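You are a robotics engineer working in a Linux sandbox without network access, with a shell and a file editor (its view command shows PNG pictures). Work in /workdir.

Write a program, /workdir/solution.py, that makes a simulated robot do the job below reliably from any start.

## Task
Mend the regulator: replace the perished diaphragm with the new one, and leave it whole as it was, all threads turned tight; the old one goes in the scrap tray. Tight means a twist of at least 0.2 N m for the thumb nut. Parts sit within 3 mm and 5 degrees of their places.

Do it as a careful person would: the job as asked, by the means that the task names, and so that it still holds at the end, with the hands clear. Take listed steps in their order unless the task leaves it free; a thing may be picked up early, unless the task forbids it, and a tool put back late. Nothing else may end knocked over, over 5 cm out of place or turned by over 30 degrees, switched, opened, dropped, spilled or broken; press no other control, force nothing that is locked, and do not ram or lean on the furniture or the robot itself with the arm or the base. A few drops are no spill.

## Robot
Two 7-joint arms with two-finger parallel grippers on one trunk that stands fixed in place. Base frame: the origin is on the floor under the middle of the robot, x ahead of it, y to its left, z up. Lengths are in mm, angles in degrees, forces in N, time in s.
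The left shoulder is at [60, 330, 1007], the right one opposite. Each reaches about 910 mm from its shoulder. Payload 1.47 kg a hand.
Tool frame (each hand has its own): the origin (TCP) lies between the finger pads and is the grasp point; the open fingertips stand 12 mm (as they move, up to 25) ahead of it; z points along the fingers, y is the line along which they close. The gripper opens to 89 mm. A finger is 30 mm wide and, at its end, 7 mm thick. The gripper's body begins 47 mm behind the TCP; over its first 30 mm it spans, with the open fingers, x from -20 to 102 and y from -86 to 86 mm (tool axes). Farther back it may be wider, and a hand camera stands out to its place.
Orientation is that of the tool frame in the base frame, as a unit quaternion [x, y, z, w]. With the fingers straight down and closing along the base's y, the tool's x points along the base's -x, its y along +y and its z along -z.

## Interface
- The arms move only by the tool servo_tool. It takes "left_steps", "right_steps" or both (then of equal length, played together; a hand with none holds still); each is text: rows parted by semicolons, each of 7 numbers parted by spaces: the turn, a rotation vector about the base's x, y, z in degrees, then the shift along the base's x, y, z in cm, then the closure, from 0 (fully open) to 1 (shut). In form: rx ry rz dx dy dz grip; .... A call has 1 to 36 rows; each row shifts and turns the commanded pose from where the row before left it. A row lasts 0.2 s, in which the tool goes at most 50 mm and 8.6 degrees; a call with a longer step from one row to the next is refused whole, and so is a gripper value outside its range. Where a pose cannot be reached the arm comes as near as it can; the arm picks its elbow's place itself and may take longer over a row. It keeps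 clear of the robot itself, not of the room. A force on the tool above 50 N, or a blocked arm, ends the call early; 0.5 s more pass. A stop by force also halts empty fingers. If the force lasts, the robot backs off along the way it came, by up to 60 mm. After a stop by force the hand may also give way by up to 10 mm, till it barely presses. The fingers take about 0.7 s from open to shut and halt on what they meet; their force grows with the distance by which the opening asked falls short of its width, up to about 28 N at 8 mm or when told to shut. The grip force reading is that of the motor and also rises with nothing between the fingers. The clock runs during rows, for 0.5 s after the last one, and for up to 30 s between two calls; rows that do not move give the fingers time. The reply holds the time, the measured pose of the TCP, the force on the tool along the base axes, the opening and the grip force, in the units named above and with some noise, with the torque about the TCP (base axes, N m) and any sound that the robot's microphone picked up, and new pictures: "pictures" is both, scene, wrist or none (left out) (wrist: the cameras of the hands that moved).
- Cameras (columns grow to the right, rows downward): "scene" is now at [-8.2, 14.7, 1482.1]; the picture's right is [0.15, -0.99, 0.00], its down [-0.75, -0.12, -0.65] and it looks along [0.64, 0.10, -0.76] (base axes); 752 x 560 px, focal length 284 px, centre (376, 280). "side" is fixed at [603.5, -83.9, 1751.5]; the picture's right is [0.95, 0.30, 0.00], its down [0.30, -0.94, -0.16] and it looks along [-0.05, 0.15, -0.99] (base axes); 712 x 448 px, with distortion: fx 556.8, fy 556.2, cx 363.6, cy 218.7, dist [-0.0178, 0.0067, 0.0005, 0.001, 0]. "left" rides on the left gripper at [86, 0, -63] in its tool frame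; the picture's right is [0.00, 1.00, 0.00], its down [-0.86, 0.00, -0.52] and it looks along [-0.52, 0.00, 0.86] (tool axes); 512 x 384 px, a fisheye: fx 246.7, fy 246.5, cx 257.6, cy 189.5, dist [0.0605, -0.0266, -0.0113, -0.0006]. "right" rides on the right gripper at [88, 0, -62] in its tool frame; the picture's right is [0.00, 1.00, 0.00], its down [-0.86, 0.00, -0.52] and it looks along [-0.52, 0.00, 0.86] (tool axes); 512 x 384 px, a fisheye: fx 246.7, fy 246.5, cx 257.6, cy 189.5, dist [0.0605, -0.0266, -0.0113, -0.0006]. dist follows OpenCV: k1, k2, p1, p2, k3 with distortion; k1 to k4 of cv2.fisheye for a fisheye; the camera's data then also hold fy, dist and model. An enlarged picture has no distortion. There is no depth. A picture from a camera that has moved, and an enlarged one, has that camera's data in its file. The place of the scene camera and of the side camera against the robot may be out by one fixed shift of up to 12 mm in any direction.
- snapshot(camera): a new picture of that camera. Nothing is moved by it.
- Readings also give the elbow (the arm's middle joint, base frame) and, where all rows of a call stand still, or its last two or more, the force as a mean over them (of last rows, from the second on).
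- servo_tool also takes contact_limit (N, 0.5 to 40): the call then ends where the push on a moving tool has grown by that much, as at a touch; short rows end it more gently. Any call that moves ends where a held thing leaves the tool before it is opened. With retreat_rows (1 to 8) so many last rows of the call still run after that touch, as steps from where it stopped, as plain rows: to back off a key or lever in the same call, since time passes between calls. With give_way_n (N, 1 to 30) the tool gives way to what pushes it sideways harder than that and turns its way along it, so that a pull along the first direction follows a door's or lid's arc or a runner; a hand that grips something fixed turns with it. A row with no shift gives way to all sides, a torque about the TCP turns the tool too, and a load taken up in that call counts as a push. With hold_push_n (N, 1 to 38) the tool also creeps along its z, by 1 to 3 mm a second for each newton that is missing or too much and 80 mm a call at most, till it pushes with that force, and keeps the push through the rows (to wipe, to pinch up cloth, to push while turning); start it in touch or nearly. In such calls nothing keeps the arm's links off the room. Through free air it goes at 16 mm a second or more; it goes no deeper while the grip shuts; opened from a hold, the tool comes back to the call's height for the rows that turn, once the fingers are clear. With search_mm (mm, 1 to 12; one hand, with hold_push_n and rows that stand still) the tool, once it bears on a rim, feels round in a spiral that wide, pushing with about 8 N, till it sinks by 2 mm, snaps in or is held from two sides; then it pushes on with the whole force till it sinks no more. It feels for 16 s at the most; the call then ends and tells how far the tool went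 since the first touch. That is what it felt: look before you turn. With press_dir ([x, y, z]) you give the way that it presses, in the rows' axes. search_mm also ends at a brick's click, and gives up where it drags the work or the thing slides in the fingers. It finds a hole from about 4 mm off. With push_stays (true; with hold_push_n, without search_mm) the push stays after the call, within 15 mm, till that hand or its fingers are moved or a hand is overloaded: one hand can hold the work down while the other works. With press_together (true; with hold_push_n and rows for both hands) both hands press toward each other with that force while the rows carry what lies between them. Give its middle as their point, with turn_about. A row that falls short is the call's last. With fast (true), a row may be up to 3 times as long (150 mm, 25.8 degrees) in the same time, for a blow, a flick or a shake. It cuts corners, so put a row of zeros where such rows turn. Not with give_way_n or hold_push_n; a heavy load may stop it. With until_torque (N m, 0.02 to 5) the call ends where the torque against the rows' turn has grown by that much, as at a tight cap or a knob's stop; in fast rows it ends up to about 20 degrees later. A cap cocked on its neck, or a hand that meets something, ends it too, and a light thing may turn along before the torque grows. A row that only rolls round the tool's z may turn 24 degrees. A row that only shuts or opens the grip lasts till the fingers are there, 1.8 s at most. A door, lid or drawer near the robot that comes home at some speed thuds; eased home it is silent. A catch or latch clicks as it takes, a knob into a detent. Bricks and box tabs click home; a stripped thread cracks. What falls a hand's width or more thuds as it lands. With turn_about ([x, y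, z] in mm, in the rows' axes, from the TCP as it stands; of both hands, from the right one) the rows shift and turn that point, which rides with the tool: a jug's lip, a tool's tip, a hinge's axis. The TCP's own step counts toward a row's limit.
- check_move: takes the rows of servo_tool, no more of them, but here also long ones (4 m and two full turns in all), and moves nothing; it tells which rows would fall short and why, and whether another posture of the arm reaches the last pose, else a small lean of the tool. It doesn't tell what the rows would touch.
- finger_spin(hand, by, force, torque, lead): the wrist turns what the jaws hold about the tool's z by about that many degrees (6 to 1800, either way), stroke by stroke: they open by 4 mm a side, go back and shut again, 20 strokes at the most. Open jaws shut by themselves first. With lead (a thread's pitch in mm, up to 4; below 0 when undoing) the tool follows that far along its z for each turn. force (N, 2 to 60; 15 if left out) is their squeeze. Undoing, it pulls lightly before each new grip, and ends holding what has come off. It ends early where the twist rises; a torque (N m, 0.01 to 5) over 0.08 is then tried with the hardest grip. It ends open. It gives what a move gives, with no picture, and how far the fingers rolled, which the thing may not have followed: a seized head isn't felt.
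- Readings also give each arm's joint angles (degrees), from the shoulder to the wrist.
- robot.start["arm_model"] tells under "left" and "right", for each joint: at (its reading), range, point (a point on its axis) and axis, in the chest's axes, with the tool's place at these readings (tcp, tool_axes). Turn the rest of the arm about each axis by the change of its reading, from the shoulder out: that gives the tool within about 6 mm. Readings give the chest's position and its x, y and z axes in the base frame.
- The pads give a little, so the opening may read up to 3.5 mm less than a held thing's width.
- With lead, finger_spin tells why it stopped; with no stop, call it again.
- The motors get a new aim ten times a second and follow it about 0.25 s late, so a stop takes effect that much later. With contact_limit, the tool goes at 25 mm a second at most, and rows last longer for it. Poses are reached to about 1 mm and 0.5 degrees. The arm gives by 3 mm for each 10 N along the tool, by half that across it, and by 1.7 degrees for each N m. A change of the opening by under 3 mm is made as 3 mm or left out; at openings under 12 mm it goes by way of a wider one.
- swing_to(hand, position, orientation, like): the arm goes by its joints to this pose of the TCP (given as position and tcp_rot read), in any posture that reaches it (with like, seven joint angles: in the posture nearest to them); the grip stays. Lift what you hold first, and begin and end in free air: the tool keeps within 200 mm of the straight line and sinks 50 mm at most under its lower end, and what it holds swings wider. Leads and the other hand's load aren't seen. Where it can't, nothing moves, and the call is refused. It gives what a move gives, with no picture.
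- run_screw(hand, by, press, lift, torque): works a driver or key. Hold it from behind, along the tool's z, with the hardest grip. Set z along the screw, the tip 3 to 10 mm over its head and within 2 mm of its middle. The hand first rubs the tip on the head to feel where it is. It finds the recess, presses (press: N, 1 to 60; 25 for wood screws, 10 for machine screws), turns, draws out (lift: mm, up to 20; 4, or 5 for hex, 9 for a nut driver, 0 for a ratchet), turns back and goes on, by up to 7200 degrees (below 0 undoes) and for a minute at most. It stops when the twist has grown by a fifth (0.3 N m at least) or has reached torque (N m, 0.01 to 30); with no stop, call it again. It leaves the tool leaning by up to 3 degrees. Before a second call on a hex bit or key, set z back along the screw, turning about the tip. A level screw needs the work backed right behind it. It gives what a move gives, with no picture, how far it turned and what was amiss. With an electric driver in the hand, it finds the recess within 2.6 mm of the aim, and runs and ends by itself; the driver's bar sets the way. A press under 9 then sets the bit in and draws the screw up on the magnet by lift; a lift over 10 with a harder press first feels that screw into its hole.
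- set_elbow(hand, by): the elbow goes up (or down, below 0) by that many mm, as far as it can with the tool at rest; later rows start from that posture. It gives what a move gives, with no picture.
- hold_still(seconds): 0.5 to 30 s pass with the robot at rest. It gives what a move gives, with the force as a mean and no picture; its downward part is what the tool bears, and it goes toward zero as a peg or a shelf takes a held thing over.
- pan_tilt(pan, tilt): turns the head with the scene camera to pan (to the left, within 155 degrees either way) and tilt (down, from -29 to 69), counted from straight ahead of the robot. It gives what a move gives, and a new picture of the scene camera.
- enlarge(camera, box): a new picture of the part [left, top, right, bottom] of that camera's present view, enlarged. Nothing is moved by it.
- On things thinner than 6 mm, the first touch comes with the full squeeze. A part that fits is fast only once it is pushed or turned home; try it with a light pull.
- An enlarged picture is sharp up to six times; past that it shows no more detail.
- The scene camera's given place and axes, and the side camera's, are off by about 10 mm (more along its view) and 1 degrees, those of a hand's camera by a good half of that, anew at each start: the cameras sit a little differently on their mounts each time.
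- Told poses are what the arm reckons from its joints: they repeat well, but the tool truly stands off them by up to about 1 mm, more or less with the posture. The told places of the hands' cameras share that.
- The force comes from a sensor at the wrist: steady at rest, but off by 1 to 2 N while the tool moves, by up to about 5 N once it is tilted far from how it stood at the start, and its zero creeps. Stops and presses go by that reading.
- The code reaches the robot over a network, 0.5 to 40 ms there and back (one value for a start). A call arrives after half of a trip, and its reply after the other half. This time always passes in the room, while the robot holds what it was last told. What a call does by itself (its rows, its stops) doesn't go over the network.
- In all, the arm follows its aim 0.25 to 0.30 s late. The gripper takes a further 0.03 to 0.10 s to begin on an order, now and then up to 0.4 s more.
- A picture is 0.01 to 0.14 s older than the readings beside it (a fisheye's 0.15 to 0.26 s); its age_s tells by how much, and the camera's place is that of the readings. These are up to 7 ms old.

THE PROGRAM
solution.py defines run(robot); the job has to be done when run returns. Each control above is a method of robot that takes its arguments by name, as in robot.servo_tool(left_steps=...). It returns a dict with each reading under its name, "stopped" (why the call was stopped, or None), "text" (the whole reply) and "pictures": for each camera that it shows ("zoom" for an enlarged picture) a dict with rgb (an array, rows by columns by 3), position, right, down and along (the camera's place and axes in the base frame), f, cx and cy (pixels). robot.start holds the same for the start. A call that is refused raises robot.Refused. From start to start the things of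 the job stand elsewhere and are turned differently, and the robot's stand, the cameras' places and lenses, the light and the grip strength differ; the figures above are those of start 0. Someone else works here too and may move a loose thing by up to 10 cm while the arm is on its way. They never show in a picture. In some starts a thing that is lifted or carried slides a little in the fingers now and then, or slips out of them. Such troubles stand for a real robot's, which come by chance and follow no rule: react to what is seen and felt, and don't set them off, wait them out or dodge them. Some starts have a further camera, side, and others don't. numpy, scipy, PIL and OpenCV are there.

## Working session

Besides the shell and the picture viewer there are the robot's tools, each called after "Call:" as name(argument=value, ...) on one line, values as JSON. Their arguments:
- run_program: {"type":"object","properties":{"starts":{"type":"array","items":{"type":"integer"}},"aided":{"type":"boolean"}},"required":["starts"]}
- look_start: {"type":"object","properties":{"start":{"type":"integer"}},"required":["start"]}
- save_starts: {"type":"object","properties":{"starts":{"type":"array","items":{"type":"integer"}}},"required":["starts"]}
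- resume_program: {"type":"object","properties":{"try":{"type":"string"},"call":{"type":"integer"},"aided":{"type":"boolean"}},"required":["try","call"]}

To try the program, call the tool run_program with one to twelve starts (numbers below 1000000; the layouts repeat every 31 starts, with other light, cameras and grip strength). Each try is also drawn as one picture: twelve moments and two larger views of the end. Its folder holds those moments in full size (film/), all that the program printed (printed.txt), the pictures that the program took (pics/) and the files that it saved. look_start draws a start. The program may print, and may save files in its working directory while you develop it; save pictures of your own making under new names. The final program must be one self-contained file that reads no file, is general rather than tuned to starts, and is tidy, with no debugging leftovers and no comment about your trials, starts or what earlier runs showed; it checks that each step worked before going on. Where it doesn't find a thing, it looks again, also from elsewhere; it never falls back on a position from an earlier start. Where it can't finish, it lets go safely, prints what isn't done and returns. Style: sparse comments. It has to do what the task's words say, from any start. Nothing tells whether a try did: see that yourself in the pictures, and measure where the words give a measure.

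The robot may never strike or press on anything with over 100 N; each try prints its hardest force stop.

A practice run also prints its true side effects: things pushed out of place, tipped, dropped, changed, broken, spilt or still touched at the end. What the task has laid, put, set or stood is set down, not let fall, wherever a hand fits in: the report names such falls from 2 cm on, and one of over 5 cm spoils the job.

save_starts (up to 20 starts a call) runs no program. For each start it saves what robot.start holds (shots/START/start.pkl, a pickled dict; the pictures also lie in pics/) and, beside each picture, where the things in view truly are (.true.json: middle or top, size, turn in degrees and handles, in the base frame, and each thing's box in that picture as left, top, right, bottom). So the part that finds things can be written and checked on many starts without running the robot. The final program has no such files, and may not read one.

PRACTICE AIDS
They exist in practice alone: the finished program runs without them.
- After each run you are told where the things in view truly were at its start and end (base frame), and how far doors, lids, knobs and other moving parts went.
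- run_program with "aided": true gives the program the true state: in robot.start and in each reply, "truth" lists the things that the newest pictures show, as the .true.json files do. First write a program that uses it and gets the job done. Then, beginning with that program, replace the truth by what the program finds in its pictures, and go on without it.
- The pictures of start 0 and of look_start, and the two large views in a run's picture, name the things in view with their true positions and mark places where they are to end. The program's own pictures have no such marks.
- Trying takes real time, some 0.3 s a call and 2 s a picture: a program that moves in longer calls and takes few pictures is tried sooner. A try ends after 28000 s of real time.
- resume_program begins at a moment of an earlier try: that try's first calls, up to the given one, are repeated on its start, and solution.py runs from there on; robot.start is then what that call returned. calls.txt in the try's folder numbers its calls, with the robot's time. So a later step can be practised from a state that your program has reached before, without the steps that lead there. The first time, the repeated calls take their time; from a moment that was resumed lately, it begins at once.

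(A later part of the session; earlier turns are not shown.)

Call:
run_program(starts=[2,3,4,5,7,8,1,9], aided=true)

```text
start 2: the program ran to its end; ended at 820 s after 345 calls; force stops 0; side effects: none; picture: runs/021_start2/film.png
truly, at the start (base frame, mm): new diaphragm middle [744.0, -109.0, 751.0], turned -40.0 degrees; regulator cover middle [655.0, -120.0, 814.0], turned -90.0 degrees; thumb nut middle [655.0, -76.0, 816.0], turned -90.0 degrees; thumb nut middle [655.0, -164.0, 816.0], turned -90.0 degrees; scrap top [655.0, 150.0, 744.0], turned -90.0 degrees; scrap tray middle [655.0, 150.0, 754.0], turned -90.0 degrees
truly, at the end (base frame, mm): new diaphragm middle [655.0, -120.0, 806.0], turned 50.0 degrees; regulator cover middle [655.0, -120.0, 814.0], turned -90.0 degrees; thumb nut middle [655.0, -76.0, 816.0], turned -74.0 degrees; thumb nut middle [655.0, -164.0, 816.0], turned -75.0 degrees; perished diaphragm middle [656.0, 150.0, 755.0], turned -91.0 degrees; scrap top [655.0, 150.0, 744.0], turned -90.0 degrees

start 3: the program ran to its end; ended at 807 s after 330 calls; force stops 0; side effects: none; picture: runs/021_start3/film.png
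truly, at the start (base frame, mm): new diaphragm middle [626.0, -127.0, 751.0], turned 99.0 degrees; regulator cover middle [655.0, 30.0, 814.0], turned -90.0 degrees; thumb nut middle [655.0, 74.0, 816.0], turned -90.0 degrees; thumb nut middle [655.0, -14.0, 816.0], turned -90.0 degrees; scrap top [655.0, 300.0, 744.0], turned -90.0 degrees
truly, at the end (base frame, mm): new diaphragm middle [655.0, 29.0, 806.0], turned 99.0 degrees; regulator cover middle [656.0, 29.0, 814.0], turned -90.0 degrees; thumb nut middle [655.0, 74.0, 816.0], turned -90.0 degrees; thumb nut middle [655.0, -14.0, 816.0], turned -75.0 degrees; perished diaphragm middle [655.0, 300.0, 755.0], turned -100.0 degrees; scrap top [655.0, 300.0, 744.0], turned -90.0 degrees

start 4: the program ran to its end; ended at 787 s after 330 calls; force stops 0; side effects: none; picture: runs/021_start4/film.png
truly, at the start (base frame, mm): new diaphragm middle [608.0, -302.0, 751.0], turned -122.0 degrees; regulator cover middle [655.0, -20.0, 814.0], turned -90.0 degrees; thumb nut middle [655.0, 24.0, 816.0], turned -90.0 degrees; thumb nut middle [655.0, -64.0, 816.0], turned -90.0 degrees; scrap top [655.0, 250.0, 744.0], turned -90.0 degrees; scrap tray middle [655.0, 250.0, 754.0], turned -90.0 degrees
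truly, at the end (base frame, mm): new diaphragm middle [655.0, -20.0, 806.0], turned -122.0 degrees; regulator cover middle [655.0, -20.0, 814.0], turned -90.0 degrees; thumb nut middle [655.0, 24.0, 816.0], turned -91.0 degrees; thumb nut middle [655.0, -64.0, 816.0], turned -76.0 degrees; perished diaphragm middle [656.0, 250.0, 755.0], turned -90.0 degrees; scrap top [655.0, 250.0, 744.0], turned -90.0 degrees

start 5: the program ran to its end; ended at 869 s after 370 calls; force stops 0; side effects: none; picture: runs/021_start5/film.png
truly, at the start (base frame, mm): new diaphragm middle [593.0, -282.0, 751.0], turned -88.0 degrees; regulator cover middle [655.0, -70.0, 814.0], turned -90.0 degrees; thumb nut middle [655.0, -26.0, 816.0], turned -90.0 degrees; thumb nut middle [655.0, -114.0, 816.0], turned -90.0 degrees; scrap top [655.0, 200.0, 744.0], turned -90.0 degrees; scrap tray middle [655.0, 200.0, 754.0], turned -90.0 degrees
truly, at the end (base frame, mm): new diaphragm middle [655.0, -69.0, 806.0], turned -89.0 degrees; regulator cover middle [655.0, -70.0, 814.0], turned -90.0 degrees; thumb nut middle [655.0, -26.0, 816.0], turned -68.0 degrees; thumb nut middle [655.0, -114.0, 816.0], turned -77.0 degrees; perished diaphragm middle [655.0, 200.0, 755.0], turned -90.0 degrees; scrap top [655.0, 200.0, 744.0], turned -90.0 degrees
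While fitting the first nut: the nut is no longer between the fingers.

start 7: the program ran to its end; ended at 799 s after 333 calls; force stops 0; side effects: none; picture: runs/021_start7/film.png
truly, at the start (base frame, mm): new diaphragm middle [683.0, -165.0, 751.0], turned -160.0 degrees; regulator cover middle [655.0, -20.0, 814.0], turned -90.0 degrees; thumb nut middle [655.0, 24.0, 816.0], turned -90.0 degrees; thumb nut middle [655.0, -64.0, 816.0], turned -90.0 degrees; scrap top [655.0, 250.0, 744.0], turned -90.0 degrees
truly, at the end (base frame, mm): new diaphragm middle [655.0, -21.0, 806.0], turned -160.0 degrees; regulator cover middle [656.0, -20.0, 814.0], turned -90.0 degrees; thumb nut middle [655.0, 24.0, 816.0], turned -76.0 degrees; thumb nut middle [655.0, -64.0, 816.0], turned -74.0 degrees; perished diaphragm middle [656.0, 250.0, 755.0], turned -90.0 degrees; scrap top [655.0, 250.0, 744.0], turned -90.0 degrees

start 8: the program ran to its end; ended at 782 s after 328 calls; force stops 0; side effects: none; picture: runs/021_start8/film.png
truly, at the start (base frame, mm): new diaphragm middle [658.0, -162.0, 751.0], turned 103.0 degrees; regulator cover middle [655.0, -20.0, 814.0], turned -90.0 degrees; thumb nut middle [655.0, 24.0, 816.0], turned -90.0 degrees; thumb nut middle [655.0, -64.0, 816.0], turned -90.0 degrees; scrap top [655.0, 250.0, 744.0], turned -90.0 degrees; scrap tray middle [655.0, 250.0, 754.0], turned -90.0 degrees
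truly, at the end (base frame, mm): new diaphragm middle [656.0, -21.0, 806.0], turned 103.0 degrees; regulator cover middle [656.0, -21.0, 814.0], turned -90.0 degrees; thumb nut middle [655.0, 24.0, 816.0], turned -75.0 degrees; thumb nut middle [655.0, -64.0, 816.0], turned -77.0 degrees; perished diaphragm middle [655.0, 250.0, 755.0], turned -89.0 degrees; scrap top [655.0, 250.0, 744.0], turned -90.0 degrees

start 1: the program ran to its end; ended at 782 s after 328 calls; force stops 0; side effects: none; picture: runs/021_start1/film.png
truly, at the start (base frame, mm): new diaphragm middle [617.0, -86.0, 751.0], turned -117.0 degrees; regulator cover middle [705.0, 80.0, 814.0], turned -90.0 degrees; thumb nut middle [705.0, 124.0, 816.0], turned -90.0 degrees; thumb nut middle [705.0, 36.0, 816.0], turned -90.0 degrees; scrap top [705.0, 350.0, 744.0], turned -90.0 degrees; scrap tray middle [705.0, 350.0, 754.0], turned -90.0 degrees
truly, at the end (base frame, mm): new diaphragm middle [705.0, 80.0, 806.0], turned -106.0 degrees; regulator cover middle [705.0, 79.0, 814.0], turned -90.0 degrees; thumb nut middle [705.0, 124.0, 816.0], turned -77.0 degrees; thumb nut middle [705.0, 36.0, 816.0], turned -77.0 degrees; perished diaphragm middle [704.0, 350.0, 755.0], turned -84.0 degrees; scrap top [705.0, 350.0, 744.0], turned -90.0 degrees
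While fitting the new diaphragm: the new diaphragm is no longer where it was.

start 9: the program ran to its end; ended at 837 s after 351 calls; force stops 0; side effects: none; picture: runs/021_start9/film.png
truly, at the start (base frame, mm): new diaphragm middle [641.0, -302.0, 751.0], turned 60.0 degrees; regulator cover middle [655.0, -120.0, 814.0], turned -90.0 degrees; thumb nut middle [655.0, -76.0, 816.0], turned -90.0 degrees; thumb nut middle [655.0, -164.0, 816.0], turned -90.0 degrees; scrap top [655.0, 150.0, 744.0], turned -90.0 degrees
truly, at the end (base frame, mm): new diaphragm middle [656.0, -120.0, 806.0], turned 60.0 degrees; regulator cover middle [656.0, -121.0, 814.0], turned -90.0 degrees; thumb nut middle [655.0, -76.0, 816.0], turned -77.0 degrees; thumb nut middle [655.0, -164.0, 816.0], turned -78.0 degrees; perished diaphragm middle [656.0, 149.0, 755.0], turned -87.0 degrees; scrap top [655.0, 150.0, 744.0], turned -90.0 degrees
While fitting the cover: the right arm did not get to its goal.
```

```bash
cd /workdir; for s in 3 4 5; do echo "--- $s"; grep -h "tight\|run down\|free after\|lower\|searched\|TROUBLE\|home" runs/021_start$s/log.txt | cut -c1-200; done
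```

```text
--- 3
  119 #65 home thumb nut [655.7  73.9 807.2] y90.3 t0.1 [0.4 0.  0. ]
  225 #92 free after 25 [655.2  74.1 848.8] y135.4 t0.2 w24.8 f[-0.2, 0.0, -0.2] tq[-0.02, -0.02, -0.01]
  254 #110 home thumb nut [656.9 -14.6 807.1] y90.3 t0.2 [ 0.3 -0.3 -0.1]
  357 #137 free after 25 [655.9 -14.1 848.9] y-44.8 t0.5 w24.8 f[0.4, 0.1, -0.1] tq[-0.04, 0.05, 0.0]
  451 #193 lower new diaphragm [-0.1  0.4  0.8] [656.4  28.4 828. ] y-89.8 t0.3 w10.8 f[0.4, 0.2, 0.9] tq[-0.01, 0.03, 0.0]
  484 #214 lower cover [ 0.2 -0.4 -0.9] [655.5  29.  834.9] y90.2 t0.0 w34.4 f[-0.6, 0.1, 0.5] tq[0.1, -0.06, 0.0]
  503 #228 lower thumb nut [-0.2 -0.2  5.7] [655.1  73.6 840.7] y90.3 t0.2 w25.6 f[-0.7, -0.3, 0.3] tq[0.02, -0.08, -0.01]
  611 #253 run down after 24 [654.8  74.6 834.8] y102.6 t0.3 w24.4 f[1.5, 0.2, 0.2] tq[0.06, -0.01, -0.09]
  618 #255 tight 0.33 [654.9  74.2 834.8] y89.0 t0.2 w24.8 f[0.4, -0.2, 0.5] tq[0.07, 0.1, -0.07] stopped in row 10 (left hand): the torque grew by 
  647 #276 lower thumb nut [-0.2 -0.   5.5] [656.  -13.8 840.4] y-89.7 t0.5 w24.8 f[0.4, 0.0, 0.6] tq[-0.03, 0.06, 0.03]
  754 #301 run down after 24 [655.7 -15.  835.2] y-66.7 t0.3 w24.4 f[-0.3, 0.7, 0.5] tq[-0.09, 0.02, -0.14]
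  759 #303 tight 0.33 [655.8 -15.4 834.7] y-76.7 t0.3 w24.8 f[0.0, 0.6, 0.2] tq[-0.1, -0.02, -0.04] stopped in row 5 (right hand): the torque grew by 
  762 #306 == checking that the second nut is tight
  771 #311 tight 0.33 [656.  -15.6 834.5] y-77.5 t0.0 w24.8 f[0.2, 0.7, 0.3] tq[-0.12, 0.01, -0.05] stopped in row 6 (right hand): the torque grew by 
  774 #314 == checking that the first nut is tight
  792 #322 tight 0.33 [654.4  73.7 834.8] y55.3 t0.1 w24.8 f[1.3, -2.5, 0.2] tq[0.04, -0.12, 0.11] 
  798 #324 tight 0.33 [655.1  75.3 835. ] y86.9 t0.2 w24.8 f[0.7, 0.3, 0.4] tq[0.13, -0.03, -0.04] stopped in row 11 (left hand): the torque grew by 
--- 4
  116 #65 home thumb nut [655.2  23.5 806.9] y90.2 t0.5 [ 0.3  0.  -0.7]
  219 #92 free after 25 [655.   23.6 849.9] y135.2 t0.2 w24.9 f[-0.1, -0.1, -0.6] tq[0.03, -0.02, -0.01]
  246 #110 home thumb nut [655.8 -63.7 807.4] y90.2 t0.4 [ 0.1 -0.2 -0.2]
  348 #137 free after 25 [654.6 -63.5 849.5] y-44.9 t0.3 w24.9 f[0.4, 0.5, -0.3] tq[-0.08, 0.05, 0.0]
  444 #196 lower new diaphragm [ 0.1 -0.2 -0.5] [654.8 -19.5 828. ] y-89.8 t0.4 w10.7 f[0.7, 0.4, 0.7] tq[-0.03, 0.06, 0.01]
  466 #211 lower cover [-0.2 -0.4 -0.1] [654.5 -19.4 835.5] y-89.2 t0.2 w34.5 f[0.5, 0.4, 0.8] tq[-0.03, 0.09, 0.0]
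  493 #230 lower thumb nut [-0.3 -0.2  6.2] [654.8  23.2 841.1] y90.3 t0.1 w25.5 f[-0.7, 0.0, -0.2] tq[0.04, -0.07, -0.01]
  602 #255 run down after 24 [654.5  23.7 834.7] y96.5 t0.4 w24.4 f[1.1, 0.0, -0.2] tq[-0.03, -0.03, -0.2]
  607 #257 tight 0.33 [654.7  24.3 834.7] y90.8 t0.1 w24.9 f[-0.5, -0.1, -0.2] tq[0.01, -0.09, -0.14] stopped in row 10 (left hand): the torque grew by 
  636 #278 lower thumb nut [ 0.  -0.3  6.2] [654.9 -64.  841.6] y-89.8 t0.1 w24.9 f[0.1, 0.0, 0.3] tq[-0.07, 0.1, 0.01]
  742 #303 run down after 24 [654.7 -64.3 834.7] y-66.6 t0.3 w24.9 f[0.1, 0.6, 0.2] tq[-0.11, 0.02, -0.14]
  747 #305 tight 0.33 [654.8 -64.5 834.7] y-75.8 t0.2 w24.9 f[-1.6, -0.4, 0.2] tq[-0.08, 0.01, -0.09] stopped in row 5 (right hand): the torque grew by 
  750 #308 == checking that the second nut is tight
  759 #313 tight 0.33 [654.7 -64.3 834.9] y-77.2 t0.0 w24.9 f[0.0, 0.5, 0.1] tq[-0.07, 0.09, -0.13] stopped in row 6 (right hand): the torque grew by 
  762 #316 == checking that the first nut is tight
  778 #324 tight 0.33 [654.6  23.7 834.5] y86.5 t0.1 w24.9 f[0.0, 0.7, -0.1] tq[0.0, -0.08, -0.09] stopped in row 11 (left hand): the torque grew by 
--- 5
  116 #65 home thumb nut [654.7 -26.1 808.5] y90.5 t0.1 [ 0.5 -0.3 -0.1]
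  218 #92 free after 25 [655.8 -25.2 850.5] y-44.4 t0.2 w25.4 f[-0.1, -0.1, -0.2] tq[0.01, -0.01, 0.0]
  240 #107 home thumb nut [ 655.1 -114.   808.7] y90.5 t0.1 [ 0.1 -0.1  0.1]
  342 #134 free after 25 [ 656.  -113.   850.6] y-44.6 t0.3 w25.0 f[0.5, 0.2, -0.2] tq[-0.02, 0.08, -0.01]
  442 #193 lower new diaphragm [-0.   0.6  0. ] [654.9 -67.9 830.1] y-89.5 t0.4 w10.9 f[-0.3, 0.1, 0.7] tq[-0.01, -0.03, 0.0]
  464 #208 lower cover [-0.1 -0.  -0.4] [654.9 -69.6 836.1] y-89.4 t0.2 w34.3 f[0.2, 0.0, 0.7] tq[0.0, 0.07, 0.0]
  486 #225 lower thumb nut [0.3 0.3 6.6] [655.3 -22.4 845.6] y-89.5 t0.1 w25.0 f[0.4, 0.1, 0.6] tq[0.02, 0.01, 0.0]
  493 #227 TROUBLE the nut is no longer between the fingers
  595 #278 lower thumb nut [0.1 0.  5.6] [655.2 -25.2 842.3] y-89.5 t0.1 w25.7 f[-0.5, 0.1, 0.2] tq[-0.04, 0.0, 0.0]
  702 #303 run down after 24 [654.9 -25.6 836.4] y-60.1 t0.2 w25.0 f[-1.7, -0.1, 0.8] tq[0.03, -0.13, -0.13]
  706 #305 tight 0.33 [655.2 -26.1 836.4] y-71.0 t0.1 w25.4 f[0.6, 0.4, 0.4] tq[0.01, 0.0, 0.0] stopped in row 4 (right hand): the torque grew by 
  727 #321 lower thumb nut [-0.3  0.1  5.5] [ 655.2 -113.8  842.4] y-89.7 t0.2 w24.6 f[-0.5, -0.5, 0.3] tq[0.05, 0.0, -0.01]
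  834 #346 run down after 24 [ 655.5 -114.2  836.4] y-68.5 t0.3 w25.0 f[0.3, -0.4, 0.2] tq[-0.01, -0.08, -0.11]
  838 #348 tight 0.33 [ 655.3 -113.8  836.3] y-76.6 t0.1 w25.0 f[-0.1, 0.0, 0.2] tq[0.05, 0.04, -0.16] stopped in row 5 (right hand): the torque grew by 
  841 #351 == checking that the second nut is tight
  849 #356 tight 0.33 [ 655.5 -114.3  836.2] y-77.9 t0.2 w25.0 f[0.0, -0.1, 0.2] tq[0.02, 0.03, -0.17] stopped in row 6 (right hand): the torque grew by 
  852 #359 == checking that the first nut is tight
  861 #364 tight 0.33 [655.  -25.1 836.5] y-69.4 t0.2 w25.0 f[0.1, -0.1, 0.0] tq[0.03, 0.08, -0.12] stopped in row 3 (right hand): the torque grew by 
```

```bash
cd /workdir && for s in 1 9 5; do echo "--- $s"; grep -n -B8 -A14 TROUBLE runs/021_start$s/log.txt | cut -c1-220; done; ls runs/021_start3 | head -30
```

```text
--- 1
98-  393 #163   see old diaphragm [704.5  79.7 794.5] y89.9 t0.0 0.92 0.95 | err [-0.5 -0.3 -0.5] true yaw -90.0 tilt 0
99-  404 #170   see scrap tray [704.1 350.1 739.9] y-0.1 t0.0 0.71 1.0 | err [-0.9  0.1 -0.1] true yaw -90.0 tilt 0
100-  411 #173     reply: stopped in row 13 (left hand): the force on the tool changed by as much as was asked; the commanded pose now lies on the row's line, as far along as the tool got
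101-  411 #173 set down old diaphragm [704.6 349.6 777.6] y90.1 t0.3 w10.9 f[-0.5, 0.0, 0.9] tq[-0.04, -0.09, -0.01] True -0.3
102-  414 #176   see old diaphragm [703.4 350.2 744. ] y89.9 t0.0 0.97 0.73 | err [-0.6  0.2 -0. ] true yaw -84.0 tilt 0
103-  414 #176 == fitting the new diaphragm
104-  414 #176 pick new diaphragm left [616.1 -87.5 773.9] y90 lean -0 roll 0 (np.int64(12), np.True_, np.float64(0.006825176760823837))
105-  419 #179   see new diaphragm [611.4 -77.8 740.9] y89.9 t0.0 0.14 0.34 | err [ 11.4 -55.8   0.9] true yaw -112.0 tilt 0
106:  419 #179 TROUBLE the new diaphragm is no longer where it was
107-  436 #191    hypotheses [(1, 0.86), (1, 0.86), (1, 0.86), (0, 0.84)]
108-  436 #191   examine new diaphragm [599.8 -23.  740.6] y154.4 t0.8 0.86 | err [-0.4 -1.1  0.6] true yaw -112.0 tilt 0
109-  436 #191 pick new diaphragm left [599.7 -23.1 773.9] y90 lean -0 roll 0 (np.int64(12), np.True_, np.float64(0.006825176760823837))
110-  451 #197   see new diaphragm [599.9 -21.5 740.5] y89.9 t0.0 0.97 0.86 | err [-0.1  0.5  0.5] true yaw -112.0 tilt 0
111-  460 #203   in hand new diaphragm [ 0.69  0.63 37.54] tilt [0.2 0.1] yaw -0.0 w10.9 [0.69, 0.71, 0.66, 0.9, 0.88, 0.8, 0.92, 0.91, 0.43, 0.57, 0.65, 0.36, 0.5, 0.59, 0.4, 0.34, 0.5, 0.32] | err [-0.4  0.8 -0.1] true
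112-  468 #209     reply: stopped in row 7 (left hand): the force on the tool changed by as much as was asked; the commanded pose now lies on the row's line, as far along as the tool got
113-  468 #209 lower new diaphragm [ 0.6  0.6 -0.5] [705.3  81.1 831.9] y89.6 t0.3 w10.9 f[-0.6, -0.3, 1.1] tq[0.02, -0.16, 0.0]
114-  471 #212   see new diaphragm [704.7  80.4 795.2] y89.9 t0.0 0.93 0.86 | err [-0.3  0.4  0.2] true yaw -106.0 tilt 0
115-  471 #212 == fitting the cover
116-  471 #212 pick cover left [604.  225.3 775.3] y90 lean -0 roll 0 (np.int64(34), np.True_, np.float64(0.023182817985115636))
117-  474 #214   see cover [603.8 225.3 739.8] y90.4 t0.0 0.89 1.0 | err [-1.2  0.3 -0.2] true yaw -89.0 tilt 0
118-  484 #220   in hand cover [ 0.2   1.07 35.98] tilt [0.1 0. ] yaw 0.2 w34.3 [0.83, 0.7, 0.33] | err [-0.9  0.1  0.3] true yaw -90.0 tilt 0
119-  490 #223     reply: stopped in row 14 (left hand): the force on the tool changed by as much as was asked; the commanded pose now lies on the row's line, as far along as the tool got
120-  490 #223 lower cover [ 0.1 -0.2  0. ] [705.2  79.8 835.9] y89.7 t0.2 w34.3 f[-0.6, -0.3, 1.7] tq[0.07, -0.05, -0.01]
--- 9
114-  457 #209 == fitting the cover
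115-  457 #209 pick cover right [ 543.8 -169.4  775.4] y-91 lean -0 roll 0 (np.int64(34), np.True_, np.float64(0.06589269183557533))
116-  461 #212   see cover [ 543.6 -169.7  739.9] y88.7 t0.0 0.91 1.0 | err [-1.4  0.3 -0.1] true yaw -90.0 tilt 0
117-  470 #218   in hand cover [ 0.13 -1.32 36.14] tilt [-0.1  0.1] yaw -0.2 w34.4 [0.81, 0.82, 0.51] | err [-1.1  0.9  0.1] true yaw -90.0 tilt 0
118-  476 #222     reply: stopped in row 6 (right hand): the force on the tool changed by as much as was asked; the commanded pose now lies on the row's line, as far along as the tool got
119-  476 #222 lower cover [-0.1  0.2 14.8] [ 656.2 -119.3  850.9] y-91.5 t0.2 w34.4 f[0.4, -0.4, 0.2] tq[0.05, 0.06, 0.01]
120-  494 #223     reply: the right tool went since the first touch: [-1.7, 0.9, -0.8]
121-  494 #223 searched cover [-2.1  1.3 -1.4] [ 654.2 -118.2  834.7] y-91.5 t0.8 w34.4 f[5.7, -5.7, 5.5] tq[0.04, 0.01, -0.12]
122:  497 #225 TROUBLE the right arm did not get to its goal
123-  507 #231    hypotheses [(0, 0.66), (0, 0.66), (180, 0.62), (156, 0.32)]
124-  507 #231   examine cover [ 654.3 -118.5  800.1] y88.9 t0.1 0.66 | err [0.3 0.5 0.1] true yaw -89.0 tilt 0
125-  507 #231 pick cover right [ 654.3 -118.5  835.5] y-91 lean -0 roll 0 (np.int64(34), np.True_, np.float64(0.05330064248661586))
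126-  516 #233   see cover [ 653.3 -118.6  800.1] y89.2 t0.0 0.84 1.0 | err [-0.7  0.4  0.1] true yaw -89.0 tilt 0
127-  524 #239   in hand cover [-0.75 -1.61 36.44] tilt [0.1 0.1] yaw -0.7 w34.4 [0.78, 0.58, 0.49] | err [-1.3  0.5 -0. ] true yaw -91.0 tilt 0
128-  530 #242     reply: stopped in row 14 (right hand): the force on the tool changed by as much as was asked; the commanded pose now lies on the row's line, as far along as the tool got
129-  530 #242 lower cover [-0.5  0.4 -0.4] [ 656.1 -118.2  836. ] y-90.8 t0.2 w34.4 f[0.1, -0.5, 1.2] tq[0.04, 0.06, 0.03]
130-  533 #245   see cover [ 654.9 -118.6  800. ] y88.6 t0.0 0.88 1.0 | err [-1.1  0.4 -0. ] true yaw -90.0 tilt 0
131-  533 #245 == fitting the first nut
132-  533 #245 pick thumb nut right [549.1 -73.4 767.9] y-76 lean -0 roll 0 (np.int64(26), np.True_, np.float64(0.6771469086829249))
133-  536 #247   see thumb nut [549.2 -74.  739.8] y88.5 t0.0 0.97 1.0 | err [-0.8 -0.  -0.2] true yaw -37.0 tilt 0
134-  545 #253   in hand thumb nut [ 0.09 -1.09 27.94] tilt [-0.   0.1] yaw 0.0 w24.8 [1.0, 0.97, 0.92] | err [-1.1  0.4  0.4] true yaw -54.0 tilt 0
135-  549 #256     reply: stopped in row 5 (right hand): the force on the tool changed by as much as was asked; the commanded pose now lies on the row's line, as far along as the tool got
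136-  549 #256 lower thumb nut [0.5 0.2 9. ] [657.7 -75.2 844.9] y-91.5 t0.2 w24.8 f[0.6, -0.6, 1.2] tq[0.09, 0.03, 0.0]
--- 5
116-  467 #211   see cover [654.8 -69.4 800.6] y90.7 t0.0 0.86 1.0 | err [-0.2  0.6  0.6] true yaw -90.0 tilt 0
117-  467 #211 == fitting the first nut
118-  467 #211 pick thumb nut right [549.6 -24.8 768.5] y-74 lean -0 roll 0 (np.int64(26), np.True_, np.float64(0.7769285973842621))
119-  469 #213   see thumb nut [550.1 -25.2 740.5] y90.5 t0.0 0.97 1.0 | err [0.1 0.8 0.5] true yaw -36.0 tilt 0
120-  478 #219   in hand thumb nut [-3.45 -0.37 30.48] tilt [1.9 0. ] yaw 0.0 w25.0 [0.99, 1.0, 0.92] | err [-0.3 -2.7 -1.4] true yaw -53.0 tilt 0
121-  486 #225     reply: stopped in row 7 (right hand): the force on the tool changed by as much as was asked; the commanded pose now lies on the row's line, as far along as the tool got
122-  486 #225 lower thumb nut [0.3 0.3 6.6] [655.3 -22.4 845.6] y-89.5 t0.1 w25.0 f[0.4, 0.1, 0.6] tq[0.02, 0.01, 0.0]
123-  493 #227     stroke 1 [656.1 -26.2 842.2] y-134.9 t0.6 w0.0 f[0.4, -1.7, 5.6] tq[-0.06, 0.04, -0.01]
124:  493 #227 TROUBLE the nut is no longer between the fingers
125-  506 #234    hypotheses [(145, 0.53), (141, 0.49), (175, 0.48), (3, 0.52)]
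126-  506 #234   examine thumb nut [652.1   4.2 791.7] y-179.6 t144.5 0.53 | err [-84.4 -99.8  33.2] true yaw -47.0 tilt 90
127-  528 #243    hypotheses [(88, 0.68), (87, 0.68), (84, 0.65), (81, 0.51)]
128-  528 #243   examine thumb nut [735.7  98.5 752.2] y64.6 t87.2 0.69 | err [0.8 0.7 0.6] true yaw -47.0 tilt 90
129-  534 #245 pick thumb nut left [731.5 102.  773.6] y40 lean -3 roll -15 (np.int64(26), np.False_, np.float64(168.32320661266758))
130-  538 #247   see thumb nut [737.   98.5 751.7] y40.4 t87.2 0.63 0.99 | err [2.1 0.7 0.1] true yaw -47.0 tilt 90
131-  552 #254     reply: stopped in row 12 (left hand): the force on the tool changed by as much as was asked; the commanded pose now lies on the row's line, as far along as the tool got
132-  552 #254 set down thumb nut [564.8  81.7 771.6] y89.9 t20.1 w25.0 f[0.2, 0.7, 0.9] tq[-0.16, -0.01, -0.01] True 1.1
133-  566 #263    hypotheses [(4, 0.82), (2, 0.79), (3, 0.78), (10, 0.72)]
134-  566 #263   examine thumb nut [561.9  84.2 740.3] y-149.2 t3.5 0.82 | err [-0.1  1.7  0.3] true yaw -44.0 tilt 0
135-  566 #263 pick thumb nut right [561.9  83.5 768.5] y-89 lean -0 roll 0 (np.int64(26), np.True_, np.float64(0.026928597384261368))
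136-  582 #269   see thumb nut [561.5  82.8 740.6] y90.5 t0.0 1.0 1.0 | err [-0.5  0.8  0.6] true yaw -44.0 tilt 0
137-  590 #275   in hand thumb nut [-0.89 -0.5  28.15] tilt [-0.1  0. ] yaw -0.0 w25.7 [0.99, 0.99, 0.81] | err [-0.8  0.5  0.1] true yaw -44.0 tilt 0
138-  595 #278     reply: stopped in row 5 (right hand): the force on the tool changed by as much as was asked; the commanded pose now lies on the row's line, as far along as the tool got
calls.txt
case_044.pkl
case_054.pkl
film
film.png
log.txt
pics
pics.pkl
printed.txt
solution.py
state_000.pkl
state_032.pkl
state_054.pkl
state_099.pkl
state_144.pkl
state_162.pkl
state_178.pkl
state_196.pkl
state_217.pkl
state_258.pkl
state_306.pkl
state_314.pkl
```

```bash
cd /workdir && grep -h "calibrated\|home\|in hand\|lower\|searched" runs/021_start9/log.txt | sed 's/\[0\.[0-9]*, .*\] |/|/' | cut -c1-170; echo; for d in runs/02[01]_start*; do echo $d; grep -h "calibrated\|in hand" $d/log.txt | sed 's/\[[01]\.[0-9]*,[^|]*\] |/|/; s/true yaw.*//' | cut -c12-150; done | head -150
```

```text
   33 #18 calibrated right [ 655.  -119.3  800. ] y88.5 t0.0 0.75 5 [-3.9  0.1 -5.9] | err [-0.   0.7  0. ] true yaw -90.0 tilt 0
   61 #34 calibrated left [ 655.7 -120.   800. ] y90.6 t0.0 0.7 5 [ -0.3   5.1 -13.6] | err [0.7 0.  0. ] true yaw -90.0 tilt 0
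  114 #63   in hand thumb nut [ 0.33 -0.39 27.52] tilt [-0.1 -0.2] yaw 0.0 w38.4 [1.0] | err [-1.2  0.4 -0.1] true yaw -90.0 tilt 0
  114 #63 home thumb nut [653.8 -75.6 807.9] y88.5 t0.1 [-2.3 -0.3 -0.1]
  237 #105   in hand thumb nut [ 0.13 -0.16 27.95] tilt [-0.   0.2] yaw -0.1 w38.4 [0.97] | err [-1.3  0.2  0. ] true yaw -90.0 tilt 0
  237 #105 home thumb nut [ 653.7 -163.8  808. ] y88.5 t0.0 [-0.1 -0.5  0. ]
  446 #200   in hand new diaphragm [ 0.65 -1.27 33.26] tilt [-1.  0.] yaw -0.0 w10.8 | err [-1.5  1.4  0.5] true yaw 60.0 tilt 1
  454 #206 lower new diaphragm [-0.3  0.6  0.9] [ 655.9 -119.4  829.2] y-91.5 t0.0 w10.8 f[0.2, -0.5, 1.1] tq[0.04, 0.05, 0.0]
  470 #218   in hand cover [ 0.13 -1.32 36.14] tilt [-0.1  0.1] yaw -0.2 w34.4 | err [-1.1  0.9  0.1] true yaw -90.0 tilt 0
  476 #222 lower cover [-0.1  0.2 14.8] [ 656.2 -119.3  850.9] y-91.5 t0.2 w34.4 f[0.4, -0.4, 0.2] tq[0.05, 0.06, 0.01]
  494 #223 searched cover [-2.1  1.3 -1.4] [ 654.2 -118.2  834.7] y-91.5 t0.8 w34.4 f[5.7, -5.7, 5.5] tq[0.04, 0.01, -0.12]
  524 #239   in hand cover [-0.75 -1.61 36.44] tilt [0.1 0.1] yaw -0.7 w34.4 | err [-1.3  0.5 -0. ] true yaw -91.0 tilt 0
  530 #242 lower cover [-0.5  0.4 -0.4] [ 656.1 -118.2  836. ] y-90.8 t0.2 w34.4 f[0.1, -0.5, 1.2] tq[0.04, 0.06, 0.03]
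  545 #253   in hand thumb nut [ 0.09 -1.09 27.94] tilt [-0.   0.1] yaw 0.0 w24.8 [1.0, 0.97, 0.92] | err [-1.1  0.4  0.4] true yaw -54.0 tilt 0
  549 #256 lower thumb nut [0.5 0.2 9. ] [657.7 -75.2 844.9] y-91.5 t0.2 w24.8 f[0.6, -0.6, 1.2] tq[0.09, 0.03, 0.0]
  557 #257 searched thumb nut [-2.  -0.1  5.3] [655.2 -75.5 841.2] y-91.8 t0.4 w24.8 f[0.6, -0.9, 1.3] tq[0.07, 0.16, 0.02]
  685 #296   in hand thumb nut [ 0.24 -1.05 27.91] tilt [ 0.1 -0.2] yaw -0.0 w24.8 [1.0, 0.97, 0.92] | err [-1.6  0.5 -0.5] true yaw -54.0 tilt 1
  693 #302 lower thumb nut [0.4 0.2 5.8] [ 655.2 -163.8  841.8] y-91.3 t0.5 w24.8 f[0.6, -0.2, 1.2] tq[0.02, 0.09, 0.01]

runs/020_start10
alibrated right [655.5 -20.5 800.8] y90.2 t0.0 0.71 5 [ 2.5 -1.2  2.5] | err [ 0.5 -0.5  0.8] 
alibrated left [655.5 -19.3 800.8] y89.9 t0.0 0.76 5 [3.7 3.7 8. ] | err [0.5 0.7 0.8] 
 in hand thumb nut [-0.04 -0.27 27.72] tilt [-0.2  0.2] yaw 0.0 w38.5 [1.0] | err [0.7 0.5 0.5] 
  in hand thumb nut [-0.59 -0.63 27.5 ] tilt [-0.4 -0. ] yaw 0.2 w38.5 [1.0] | err [ 0.8 -0.7  0.8] 
  in hand cover [ 0.21  0.68 35.36] tilt [-0.1  0.2] yaw 0.4 w46.0 [0.78] | err [ 0.5 -0.6  0.5] 
  in hand old diaphragm [ 0.32  0.28 33.78] tilt [0.1 0.2] yaw 0.0 w24.0 [0.85] | err [0.5 0.6 0.8] 
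  in hand new diaphragm [-0.59 -0.38 33.82] tilt [0.4 0.4] yaw 0.0 w11.2 | err [0.7 1.2 0.3] 
  in hand cover [-0.08 -0.14 35.26] tilt [-0.2  0.1] yaw 0.0 w34.3 [0.85] | err [ 0.9 -0.5  1.3] 
  in hand thumb nut [ 0.09  0.01 28.48] tilt [-0.5  0.2] yaw 0.0 w24.9 [1.0] | err [0.1 1.  0.9] 
  in hand thumb nut [-0.13  0.08 27.83] tilt [-0.5  0.2] yaw -0.0 w24.9 [1.0] | err [ 1.  -1.   0.4] 
runs/020_start15
alibrated right [654.1 -69.7 799.6] y90.2 t0.0 0.74 5 [-5.2 -1.5 -1.7] | err [-0.9  0.3 -0.4] 
alibrated left [655.7 -69.6 799.6] y90.0 t0.0 0.73 5 [-4.6 -0.9 -6.4] | err [ 0.7  0.4 -0.4] 
 in hand thumb nut [ 0.11 -0.62 27.64] tilt [-0.1  0.2] yaw 0.1 w38.4 [0.99] | err [-1.1 -0.  -0.4] 
  in hand thumb nut [ 0.34 -0.44 27.46] tilt [-0.3  0.3] yaw 0.3 w38.0 [1.0] | err [-0.9  0.1 -0.4] 
  in hand cover [-0.19 -0.39 35.73] tilt [ 0.1 -0.1] yaw -0.2 w46.8 [0.74] | err [-1.4  0.  -0.7] 
  in hand old diaphragm [ 0.6   0.28 33.27] tilt [-0.1 -0.1] yaw 0.1 w23.7 [0.85] | err [-0.9  0.1 -0.3] 
  in hand old diaphragm [ 0.24 -0.02 34.75] tilt [-0.2  0.2] yaw 0.1 w23.7 [0.85] | err [ 0.8  0.5 -0.5] 
  in hand new diaphragm [ 0.97 -1.01 33.38] tilt [-1.4  0. ] yaw -0.0 w10.8 | err [-0.6  1.5  0.2] 
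  in hand cover [-0.4  -0.56 35.56] tilt [ 0.1 -0.2] yaw -0.2 w34.5 [0.79] | err [-0.8  0.5  0. ] 
  in hand thumb nut [-0.18 -1.12 27.93] tilt [-0. -0.] yaw 0.0 w24.8 [0.99] | err [-0.9  0.  -0.8] 
  in hand thumb nut [ 0.71 -0.58 28.03] tilt [-0.1  0. ] yaw -0.0 w24.8 [0.99] | err [-0.8  0.6  0.2] 
runs/020_start2
alibrated right [ 654.4 -119.3  799.1] y90.2 t0.0 0.75 5 [-9.6  2.8 -8.9] | err [-0.6  0.7 -0.9] 
alibrated left [ 655.5 -120.3  799.1] y90.1 t0.0 0.7 5 [-1.6 -2.  -3.3] | err [ 0.5 -0.3 -0.9] 
 in hand thumb nut [-0.61  0.31 27.71] tilt [ 0.3 -0.1] yaw -0.2 w38.0 [0.99] | err [-0.5  0.1 -0.9] 
  in hand thumb nut [ 4.49 -0.21 24.52] tilt [-2.8  0. ] yaw 0.1 w37.6 [0.83] | err [-1.   4.7  2.8] 
  in hand cover [-0.07 -0.07 35.87] tilt [ 0.  -0.3] yaw 0.1 w46.0 [0.72] | err [-1.   0.9 -1.4] 
  in hand old diaphragm [-0.39 -0.15 34.12] tilt [0.  0.1] yaw 0.2 w23.6 [0.88] | err [-0.8  0.3 -1. ] 
  in hand new diaphragm [ 1.   -0.99 32.86] tilt [-0.5  0.1] yaw -0.0 w10.8 | err [-0.6  1.2  0.6] 
  in hand cover [ 0.23 -0.41 35.19] tilt [-0.1 -0.2] yaw 0.1 w34.4 [0.78] | err [-0.9  0.3 -0.5] 
  in hand thumb nut [-0.12 -0.68 27.64] tilt [ 0.1 -0.2] yaw 0.0 w24.8 [1.0] | err [-0.5  0.3 -1.1] 
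  in hand thumb nut [ 0.01 -0.54 28.16] tilt [-0.2  0. ] yaw -0.0 w24.8 [0.99] | err [-0.3  0.3 -1. ] 
runs/020_start6
alibrated left [655.8  28.9 800.3] y89.5 t0.0 0.7 5 [-0.3  1.   9.7] | err [ 0.8 -1.1  0.3] 
alibrated right [655.9  29.9 800.3] y89.3 t0.0 0.72 5 [-0.5 -3.5  4.9] | err [ 0.9 -0.1  0.3] 
 in hand thumb nut [-0.16  0.4  27.37] tilt [-0.3 -0.3] yaw -0.1 w38.1 [1.0] | err [ 1.2 -1.3  0.3] 
  in hand thumb nut [ 0.03 -0.34 28.18] tilt [ 0.2 -0.2] yaw -0.2 w38.5 [1.0] | err [0.1 0.3 0.2] 
  in hand cover [-0.3   0.14 36.58] tilt [ 0.7 -0.3] yaw -0.3 w46.5 [0.79] | err [ 0.6 -0.9 -0.7] 
  in hand old diaphragm [-0.16 -0.38 34.37] tilt [-0.  -0.1] yaw -0.3 w23.4 [0.87] | err [ 1.2 -1.1  0.1] 
  in hand old diaphragm [-0.14  0.18 33.72] tilt [0.1 0.3] yaw 0.3 w23.4 [0.83] | err [ 0.6 -1.2  0.7] 
  in hand new diaphragm [ 0.31 -0.78 33.48] tilt [-1.1  0. ] yaw -0.0 w10.8 | err [ 0.9 -2.   0.4] 
  in hand cover [-0.39 -0.86 36.62] tilt [0.4 0. ] yaw 0.0 w34.3 [0.86] | err [ 1.2 -1.  -0.7] 
  in hand thumb nut [-0.24 -0.91 28.2 ] tilt [0.1 0. ] yaw 0.0 w24.8 [1.0] | err [ 1.5 -1.1 -0.5] 
  in hand thumb nut [ 0.14  0.12 27.43] tilt [ 0.3 -0. ] yaw -0.0 w24.8 [1.0] | err [0.3 0.6 0.1] 
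runs/021_start1
alibrated left [704.   79.8 799.9] y89.9 t0.0 0.76 5 [-5.2  0.6  1.9] | err [-1.  -0.2 -0.1] 
alibrated right [704.5  78.  799.9] y89.9 t0.0 0.58 5 [ 7.7 -1.6  6.6] | err [-0.5 -2.  -0.1] 
 in hand thumb nut [-0.08 -0.47 28.1 ] tilt [-0.1  0.3] yaw 0.2 w38.6 [1.0] | err [-0.8 -0.1 -0.3] 
  in hand thumb nut [ 0.52  0.44 28.18] tilt [-0.1 -0.1] yaw -0.3 w38.2 [1.0] | err [-1.1 -0.6 -0.3] 
  in hand new diaphragm [ 0.69  0.63 37.54] tilt [0.2 0.1] yaw -0.0 w10.9 | err [-0.4  0.8 -0.1] 
  in hand cover [ 0.2   1.07 35.98] tilt [0.1 0. ] yaw 0.2 w34.3 | err [-0.9  0.1  0.3] 
  in hand thumb nut [ 0.49  0.93 28.19] tilt [-0.1 -0. ] yaw 0.0 w25.0 | err [-0.8 -0.1 -0.1] 
  in hand thumb nut [ 0.32  1.15 28.03] tilt [-0. -0.] yaw 0.0 w25.0 | err [-1.2  0.5  0.2] 
runs/021_start2
alibrated right [ 654.4 -119.4  799.4] y90.4 t0.0 0.75 5 [-9.6  2.7 -9.2] | err [-0.6  0.6 -0.6] 
alibrated left [ 655.6 -119.8  799.4] y91.2 t0.0 0.73 5 [-1.7 -1.5 -3.3] | err [ 0.6  0.2 -0.6] 
 in hand thumb nut [-0.06 -0.34 27.73] tilt [0.  0.1] yaw 0.3 w38.0 [1.0] | err [-0.5  0.3 -0.7] 
  in hand thumb nut [ 0.28 -0.27 28.28] tilt [-0.2  0.2] yaw -0.1 w38.0 [1.0] | err [-0.4  0.6 -1. ] 
  in hand new diaphragm [-0.9  -0.25 34.38] tilt [0.5 0. ] yaw -0.0 w10.8 | err [-0.4  0.4 -1.2] 
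  in hand cover [-0.58 -0.02 35.33] tilt [ 0.3 -0. ] yaw 0.0 w34.4 | err [ 0.1  0.6 -0. ] 
  in hand thumb nut [-0.03 -0.04 28.17] tilt [ 0.1 -0.1] yaw -0.0 w24.8 | err [ 0.   0.7 -1.3] 
  in hand thumb nut [-0.9  -0.08 28.01] tilt [-0.3  0.1] yaw 0.0 w24.8 | err [-0.5  0.7 -0.7] 
runs/021_start3
alibrated left [655.6  29.9 799.2] y90.3 t0.0 0.64 5 [-1.8 -1.5  0.5] | err [ 0.6 -0.1 -0.8] 
alibrated right [656.9  29.7 799.2] y89.6 t0.0 0.74 5 [-4.2 -3.5  1.2] | err [ 1.9 -0.3 -0.8] 
 in hand thumb nut [-0.21  0.11 27.89] tilt [-0.2  0. ] yaw 0.1 w38.0 [1.0] | err [ 0.8 -0.  -0.8] 
  in hand thumb nut [-0.57 -0.1  28.11] tilt [-0.3  0.1] yaw -0.2 w38.8 [1.0] | err [ 1.9 -0.6 -0.9] 
  in hand new diaphragm [ 1.76  0.44 32.99] tilt [-2.1 -0.1] yaw 0.0 w10.8 | err [ 2.   1.5 -0.2] 
  in hand cover [-0.49 -0.3  36.59] tilt [0.9 0.1] yaw 0.0 w34.4 | err [ 0.2  0.  -2. ] 
  in hand thumb nut [-0.16 -0.44 27.77] tilt [0.1 0.2] yaw 0.0 w26.0 | err [ 0.1 -0.1 -1. ] 
  in hand thumb nut [-0.78  0.75 27.85] tilt [ 0.2 -0.2] yaw -0.0 w24.8 | err [ 1.9 -0.3 -1.4] 
runs/021_start4
alibrated right [655.5 -19.5 799.6] y90.2 t0.0 0.71 5 [ 5.4  3.6 -0.6] | err [ 0.5  0.5 -0.4] 
alibrated left [655.4 -20.6 799.6] y90.7 t0.0 0.77 5 [-8.9  0.7 -2.3] | err [ 0.4 -0.6 -0.4] 
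 in hand thumb nut [ 0.53  0.06 28.28] tilt [-0.6 -0.2] yaw 0.1 w38.0 [1.0] | err [ 0.2 -0.5 -1.1] 
  in hand thumb nut [ 0.13 -0.09 28.39] tilt [-0.5  0. ] yaw -0.1 w38.3 [0.99] | err [ 0.8  0.3 -0.6] 
  in hand new diaphragm [-0.23  0.84 33.86] tilt [ 0.5 -0.1] yaw 0.0 w10.7 | err [ 0.4 -0.1 -1.4] 
  in hand cover [-0.5   0.85 35.98] tilt [-0.  0.] yaw -0.5 w34.5 | err [ 0.4  0.2 -0.7] 
  in hand thumb nut [-0.07 -0.13 27.99] tilt [-0.2 -0. ] yaw 0.0 w25.5 | err [-0.2 -0.5 -0.9] 
  in hand thumb nut [ 0.07  0.92 28.03] tilt [-0.2  0.1] yaw 0.0 w24.9 | err [ 1.   0.1 -0.7] 
runs/021_start5
alibrated right [654.5 -69.8 800.6] y90.5 t0.0 0.74 5 [-2.4  0.3 -2.6] | err [-0.5  0.2  0.6] 
alibrated left [655.2 -69.4 800.6] y89.8 t0.0 0.68 5 [-3.9  0.8 -1.6] | err [0.2 0.6 0.6] 
 in hand thumb nut [-0.08 -0.49 28.29] tilt [-0.2  0.1] yaw 0.1 w38.2 [1.0] | err [-0.3 -0.1  0.5] 
  in hand thumb nut [-0.07  0.76 28.29] tilt [0.1 0. ] yaw 0.1 w38.2 [1.0] | err [0.1 0.  0.7] 
  in hand new diaphragm [-1.38 -0.39 34.48] tilt [0.7 0. ] yaw 0.0 w10.9 | err [-0.3  0.4  0.2] 
  in hand cover [-0.27 -0.45 35.94] tilt [ 0.4 -0.1] yaw -0.0 w34.3 | err [-0.6 -0.   0.6] 
  in hand thumb nut [-3.45 -0.37 30.48] tilt [1.9 0. ] yaw 0.0 w25.0 | err [-0.3 -2.7 -1.4] 
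  in hand thumb nut [-0.89 -0.5  28.15] tilt [-0.1  0. ] yaw -0.0 w25.7 | err [-0.8  0.5  0.1] 
  in hand thumb nut [-0.06 -0.41 28.22] tilt [-0.1 -0. ] yaw 0.0 w24.6 | err [-0.2  0.2  0.3] 
runs/021_start7
alibrated left [655.7 -20.1 798.6] y90.1 t0.0 0.71 5 [ 6.8 -1.7  5.7] | err [ 0.7 -0.1 -1.4] 
alibrated right [654.2 -19.8 798.6] y89.4 t0.0 0.73 5 [-3.2 -1.9 -3.8] | err [-0.8  0.2 -1.4] 
 in hand thumb nut [ 0.16 -0.24 28.27] tilt [-0.2 -0. ] yaw 0.0 w38.2 [1.0] | err [ 1.  -0.2 -1.5] 
  in hand thumb nut [ 0.07  0.34 28.11] tilt [-0.2 -0.2] yaw -0.1 w37.8 [1.0] | err [-1.5  0.7 -1.6] 
  in hand new diaphragm [ 1.38 -1.1  32.37] tilt [-1.1  0.1] yaw -0.0 w10.9 | err [-1.1  1.8  0.3] 
  in hand cover [-0.07 -1.21 35.73] tilt [0.  0.2] yaw -0.2 w34.3 | err [-1.   0.6 -0.9] 
  in hand thumb nut [ 0.67 -1.32 27.82] tilt [-0.  -0.2] yaw 0.0 w25.0 | err [ 1.2 -0.6 -1.2] 
  in hand thumb nut [-0.04 -1.38 27.77] tilt [-0.  0.] yaw -0.0 w25.0 | err [-1.3  0.2 -1.8] 
runs/021_start8
alibrated right [654.1 -19.5 800. ] y89.5 t0.0 0.74 5 [ 2.  -3.3 -1.9] | err [-0.9  0.5  0. ] 
alibrated left [654.3 -19.8 800. ] y90.1 t0.0 0.66 5 [-4.3 -0.6  3. ] | err [-0.7  0.2  0. ] 
 in hand thumb nut [-0.02 -0.11 27.95] tilt [0.3 0.1] yaw -0.2 w38.0 [1.0] | err [-0.4  0.4  0.3] 
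  in hand thumb nut [-0.36 -0.22 27.8 ] tilt [-0.3 -0.1] yaw -0.2 w38.8 [1.0] | err [-1.5  0.3  0.1] 
  in hand new diaphragm [ 1.56 -1.24 33.24] tilt [-1.2  0. ] yaw 0.0 w10.6 | err [-1.1  1.3  0.7] 
  in hand cover [-0.48 -1.19 35.73] tilt [ 0.1 -0. ] yaw 0.1 w34.6 | err [-1.2  0.2 -0.2] 
  in hand thumb nut [ 0.6   0.7  27.82] tilt [ 0.5 -0.1] yaw -0.0 w24.7 | err [-0.7  0.1 -0.3] 
  in hand thumb nut [ 0.25 -1.34 28.05] tilt [-0.2  0. ] yaw -0.0 w24.7 | err [-1.2  0.1 -0.1] 
runs/021_start9
alibrated right [ 655.  -119.3  800. ] y88.5 t0.0 0.75 5 [-3.9  0.1 -5.9] | err [-0.   0.7  0. ] 
alibrated left [ 655.7 -120.   800. ] y90.6 t0.0 0.7 5 [ -0.3   5.1 -13.6] | err [0.7 0.  0. ] 
 in hand thumb nut [ 0.33 -0.39 27.52] tilt [-0.1 -0.2] yaw 0.0 w38.4 [1.0] | err [-1.2  0.4 -0.1] 
  in hand thumb nut [ 0.13 -0.16 27.95] tilt [-0.   0.2] yaw -0.1 w38.4 [0.97] | err [-1.3  0.2  0. ] 
  in hand new diaphragm [ 0.65 -1.27 33.26] tilt [-1.  0.] yaw -0.0 w10.8 | err [-1.5  1.4  0.5] 
  in hand cover [ 0.13 -1.32 36.14] tilt [-0.1  0.1] yaw -0.2 w34.4 | err [-1.1  0.9  0.1] 
  in hand cover [-0.75 -1.61 36.44] tilt [0.1 0.1] yaw -0.7 w34.4 | err [-1.3  0.5 -0. ] 
  in hand thumb nut [ 0.09 -1.09 27.94] tilt [-0.   0.1] yaw 0.0 w24.8 | err [-1.1  0.4  0.4] 
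  in hand thumb nut [ 0.24 -1.05 27.91] tilt [ 0.1 -0.2] yaw -0.0 w24.8 | err [-1.6  0.5 -0.5] 
```

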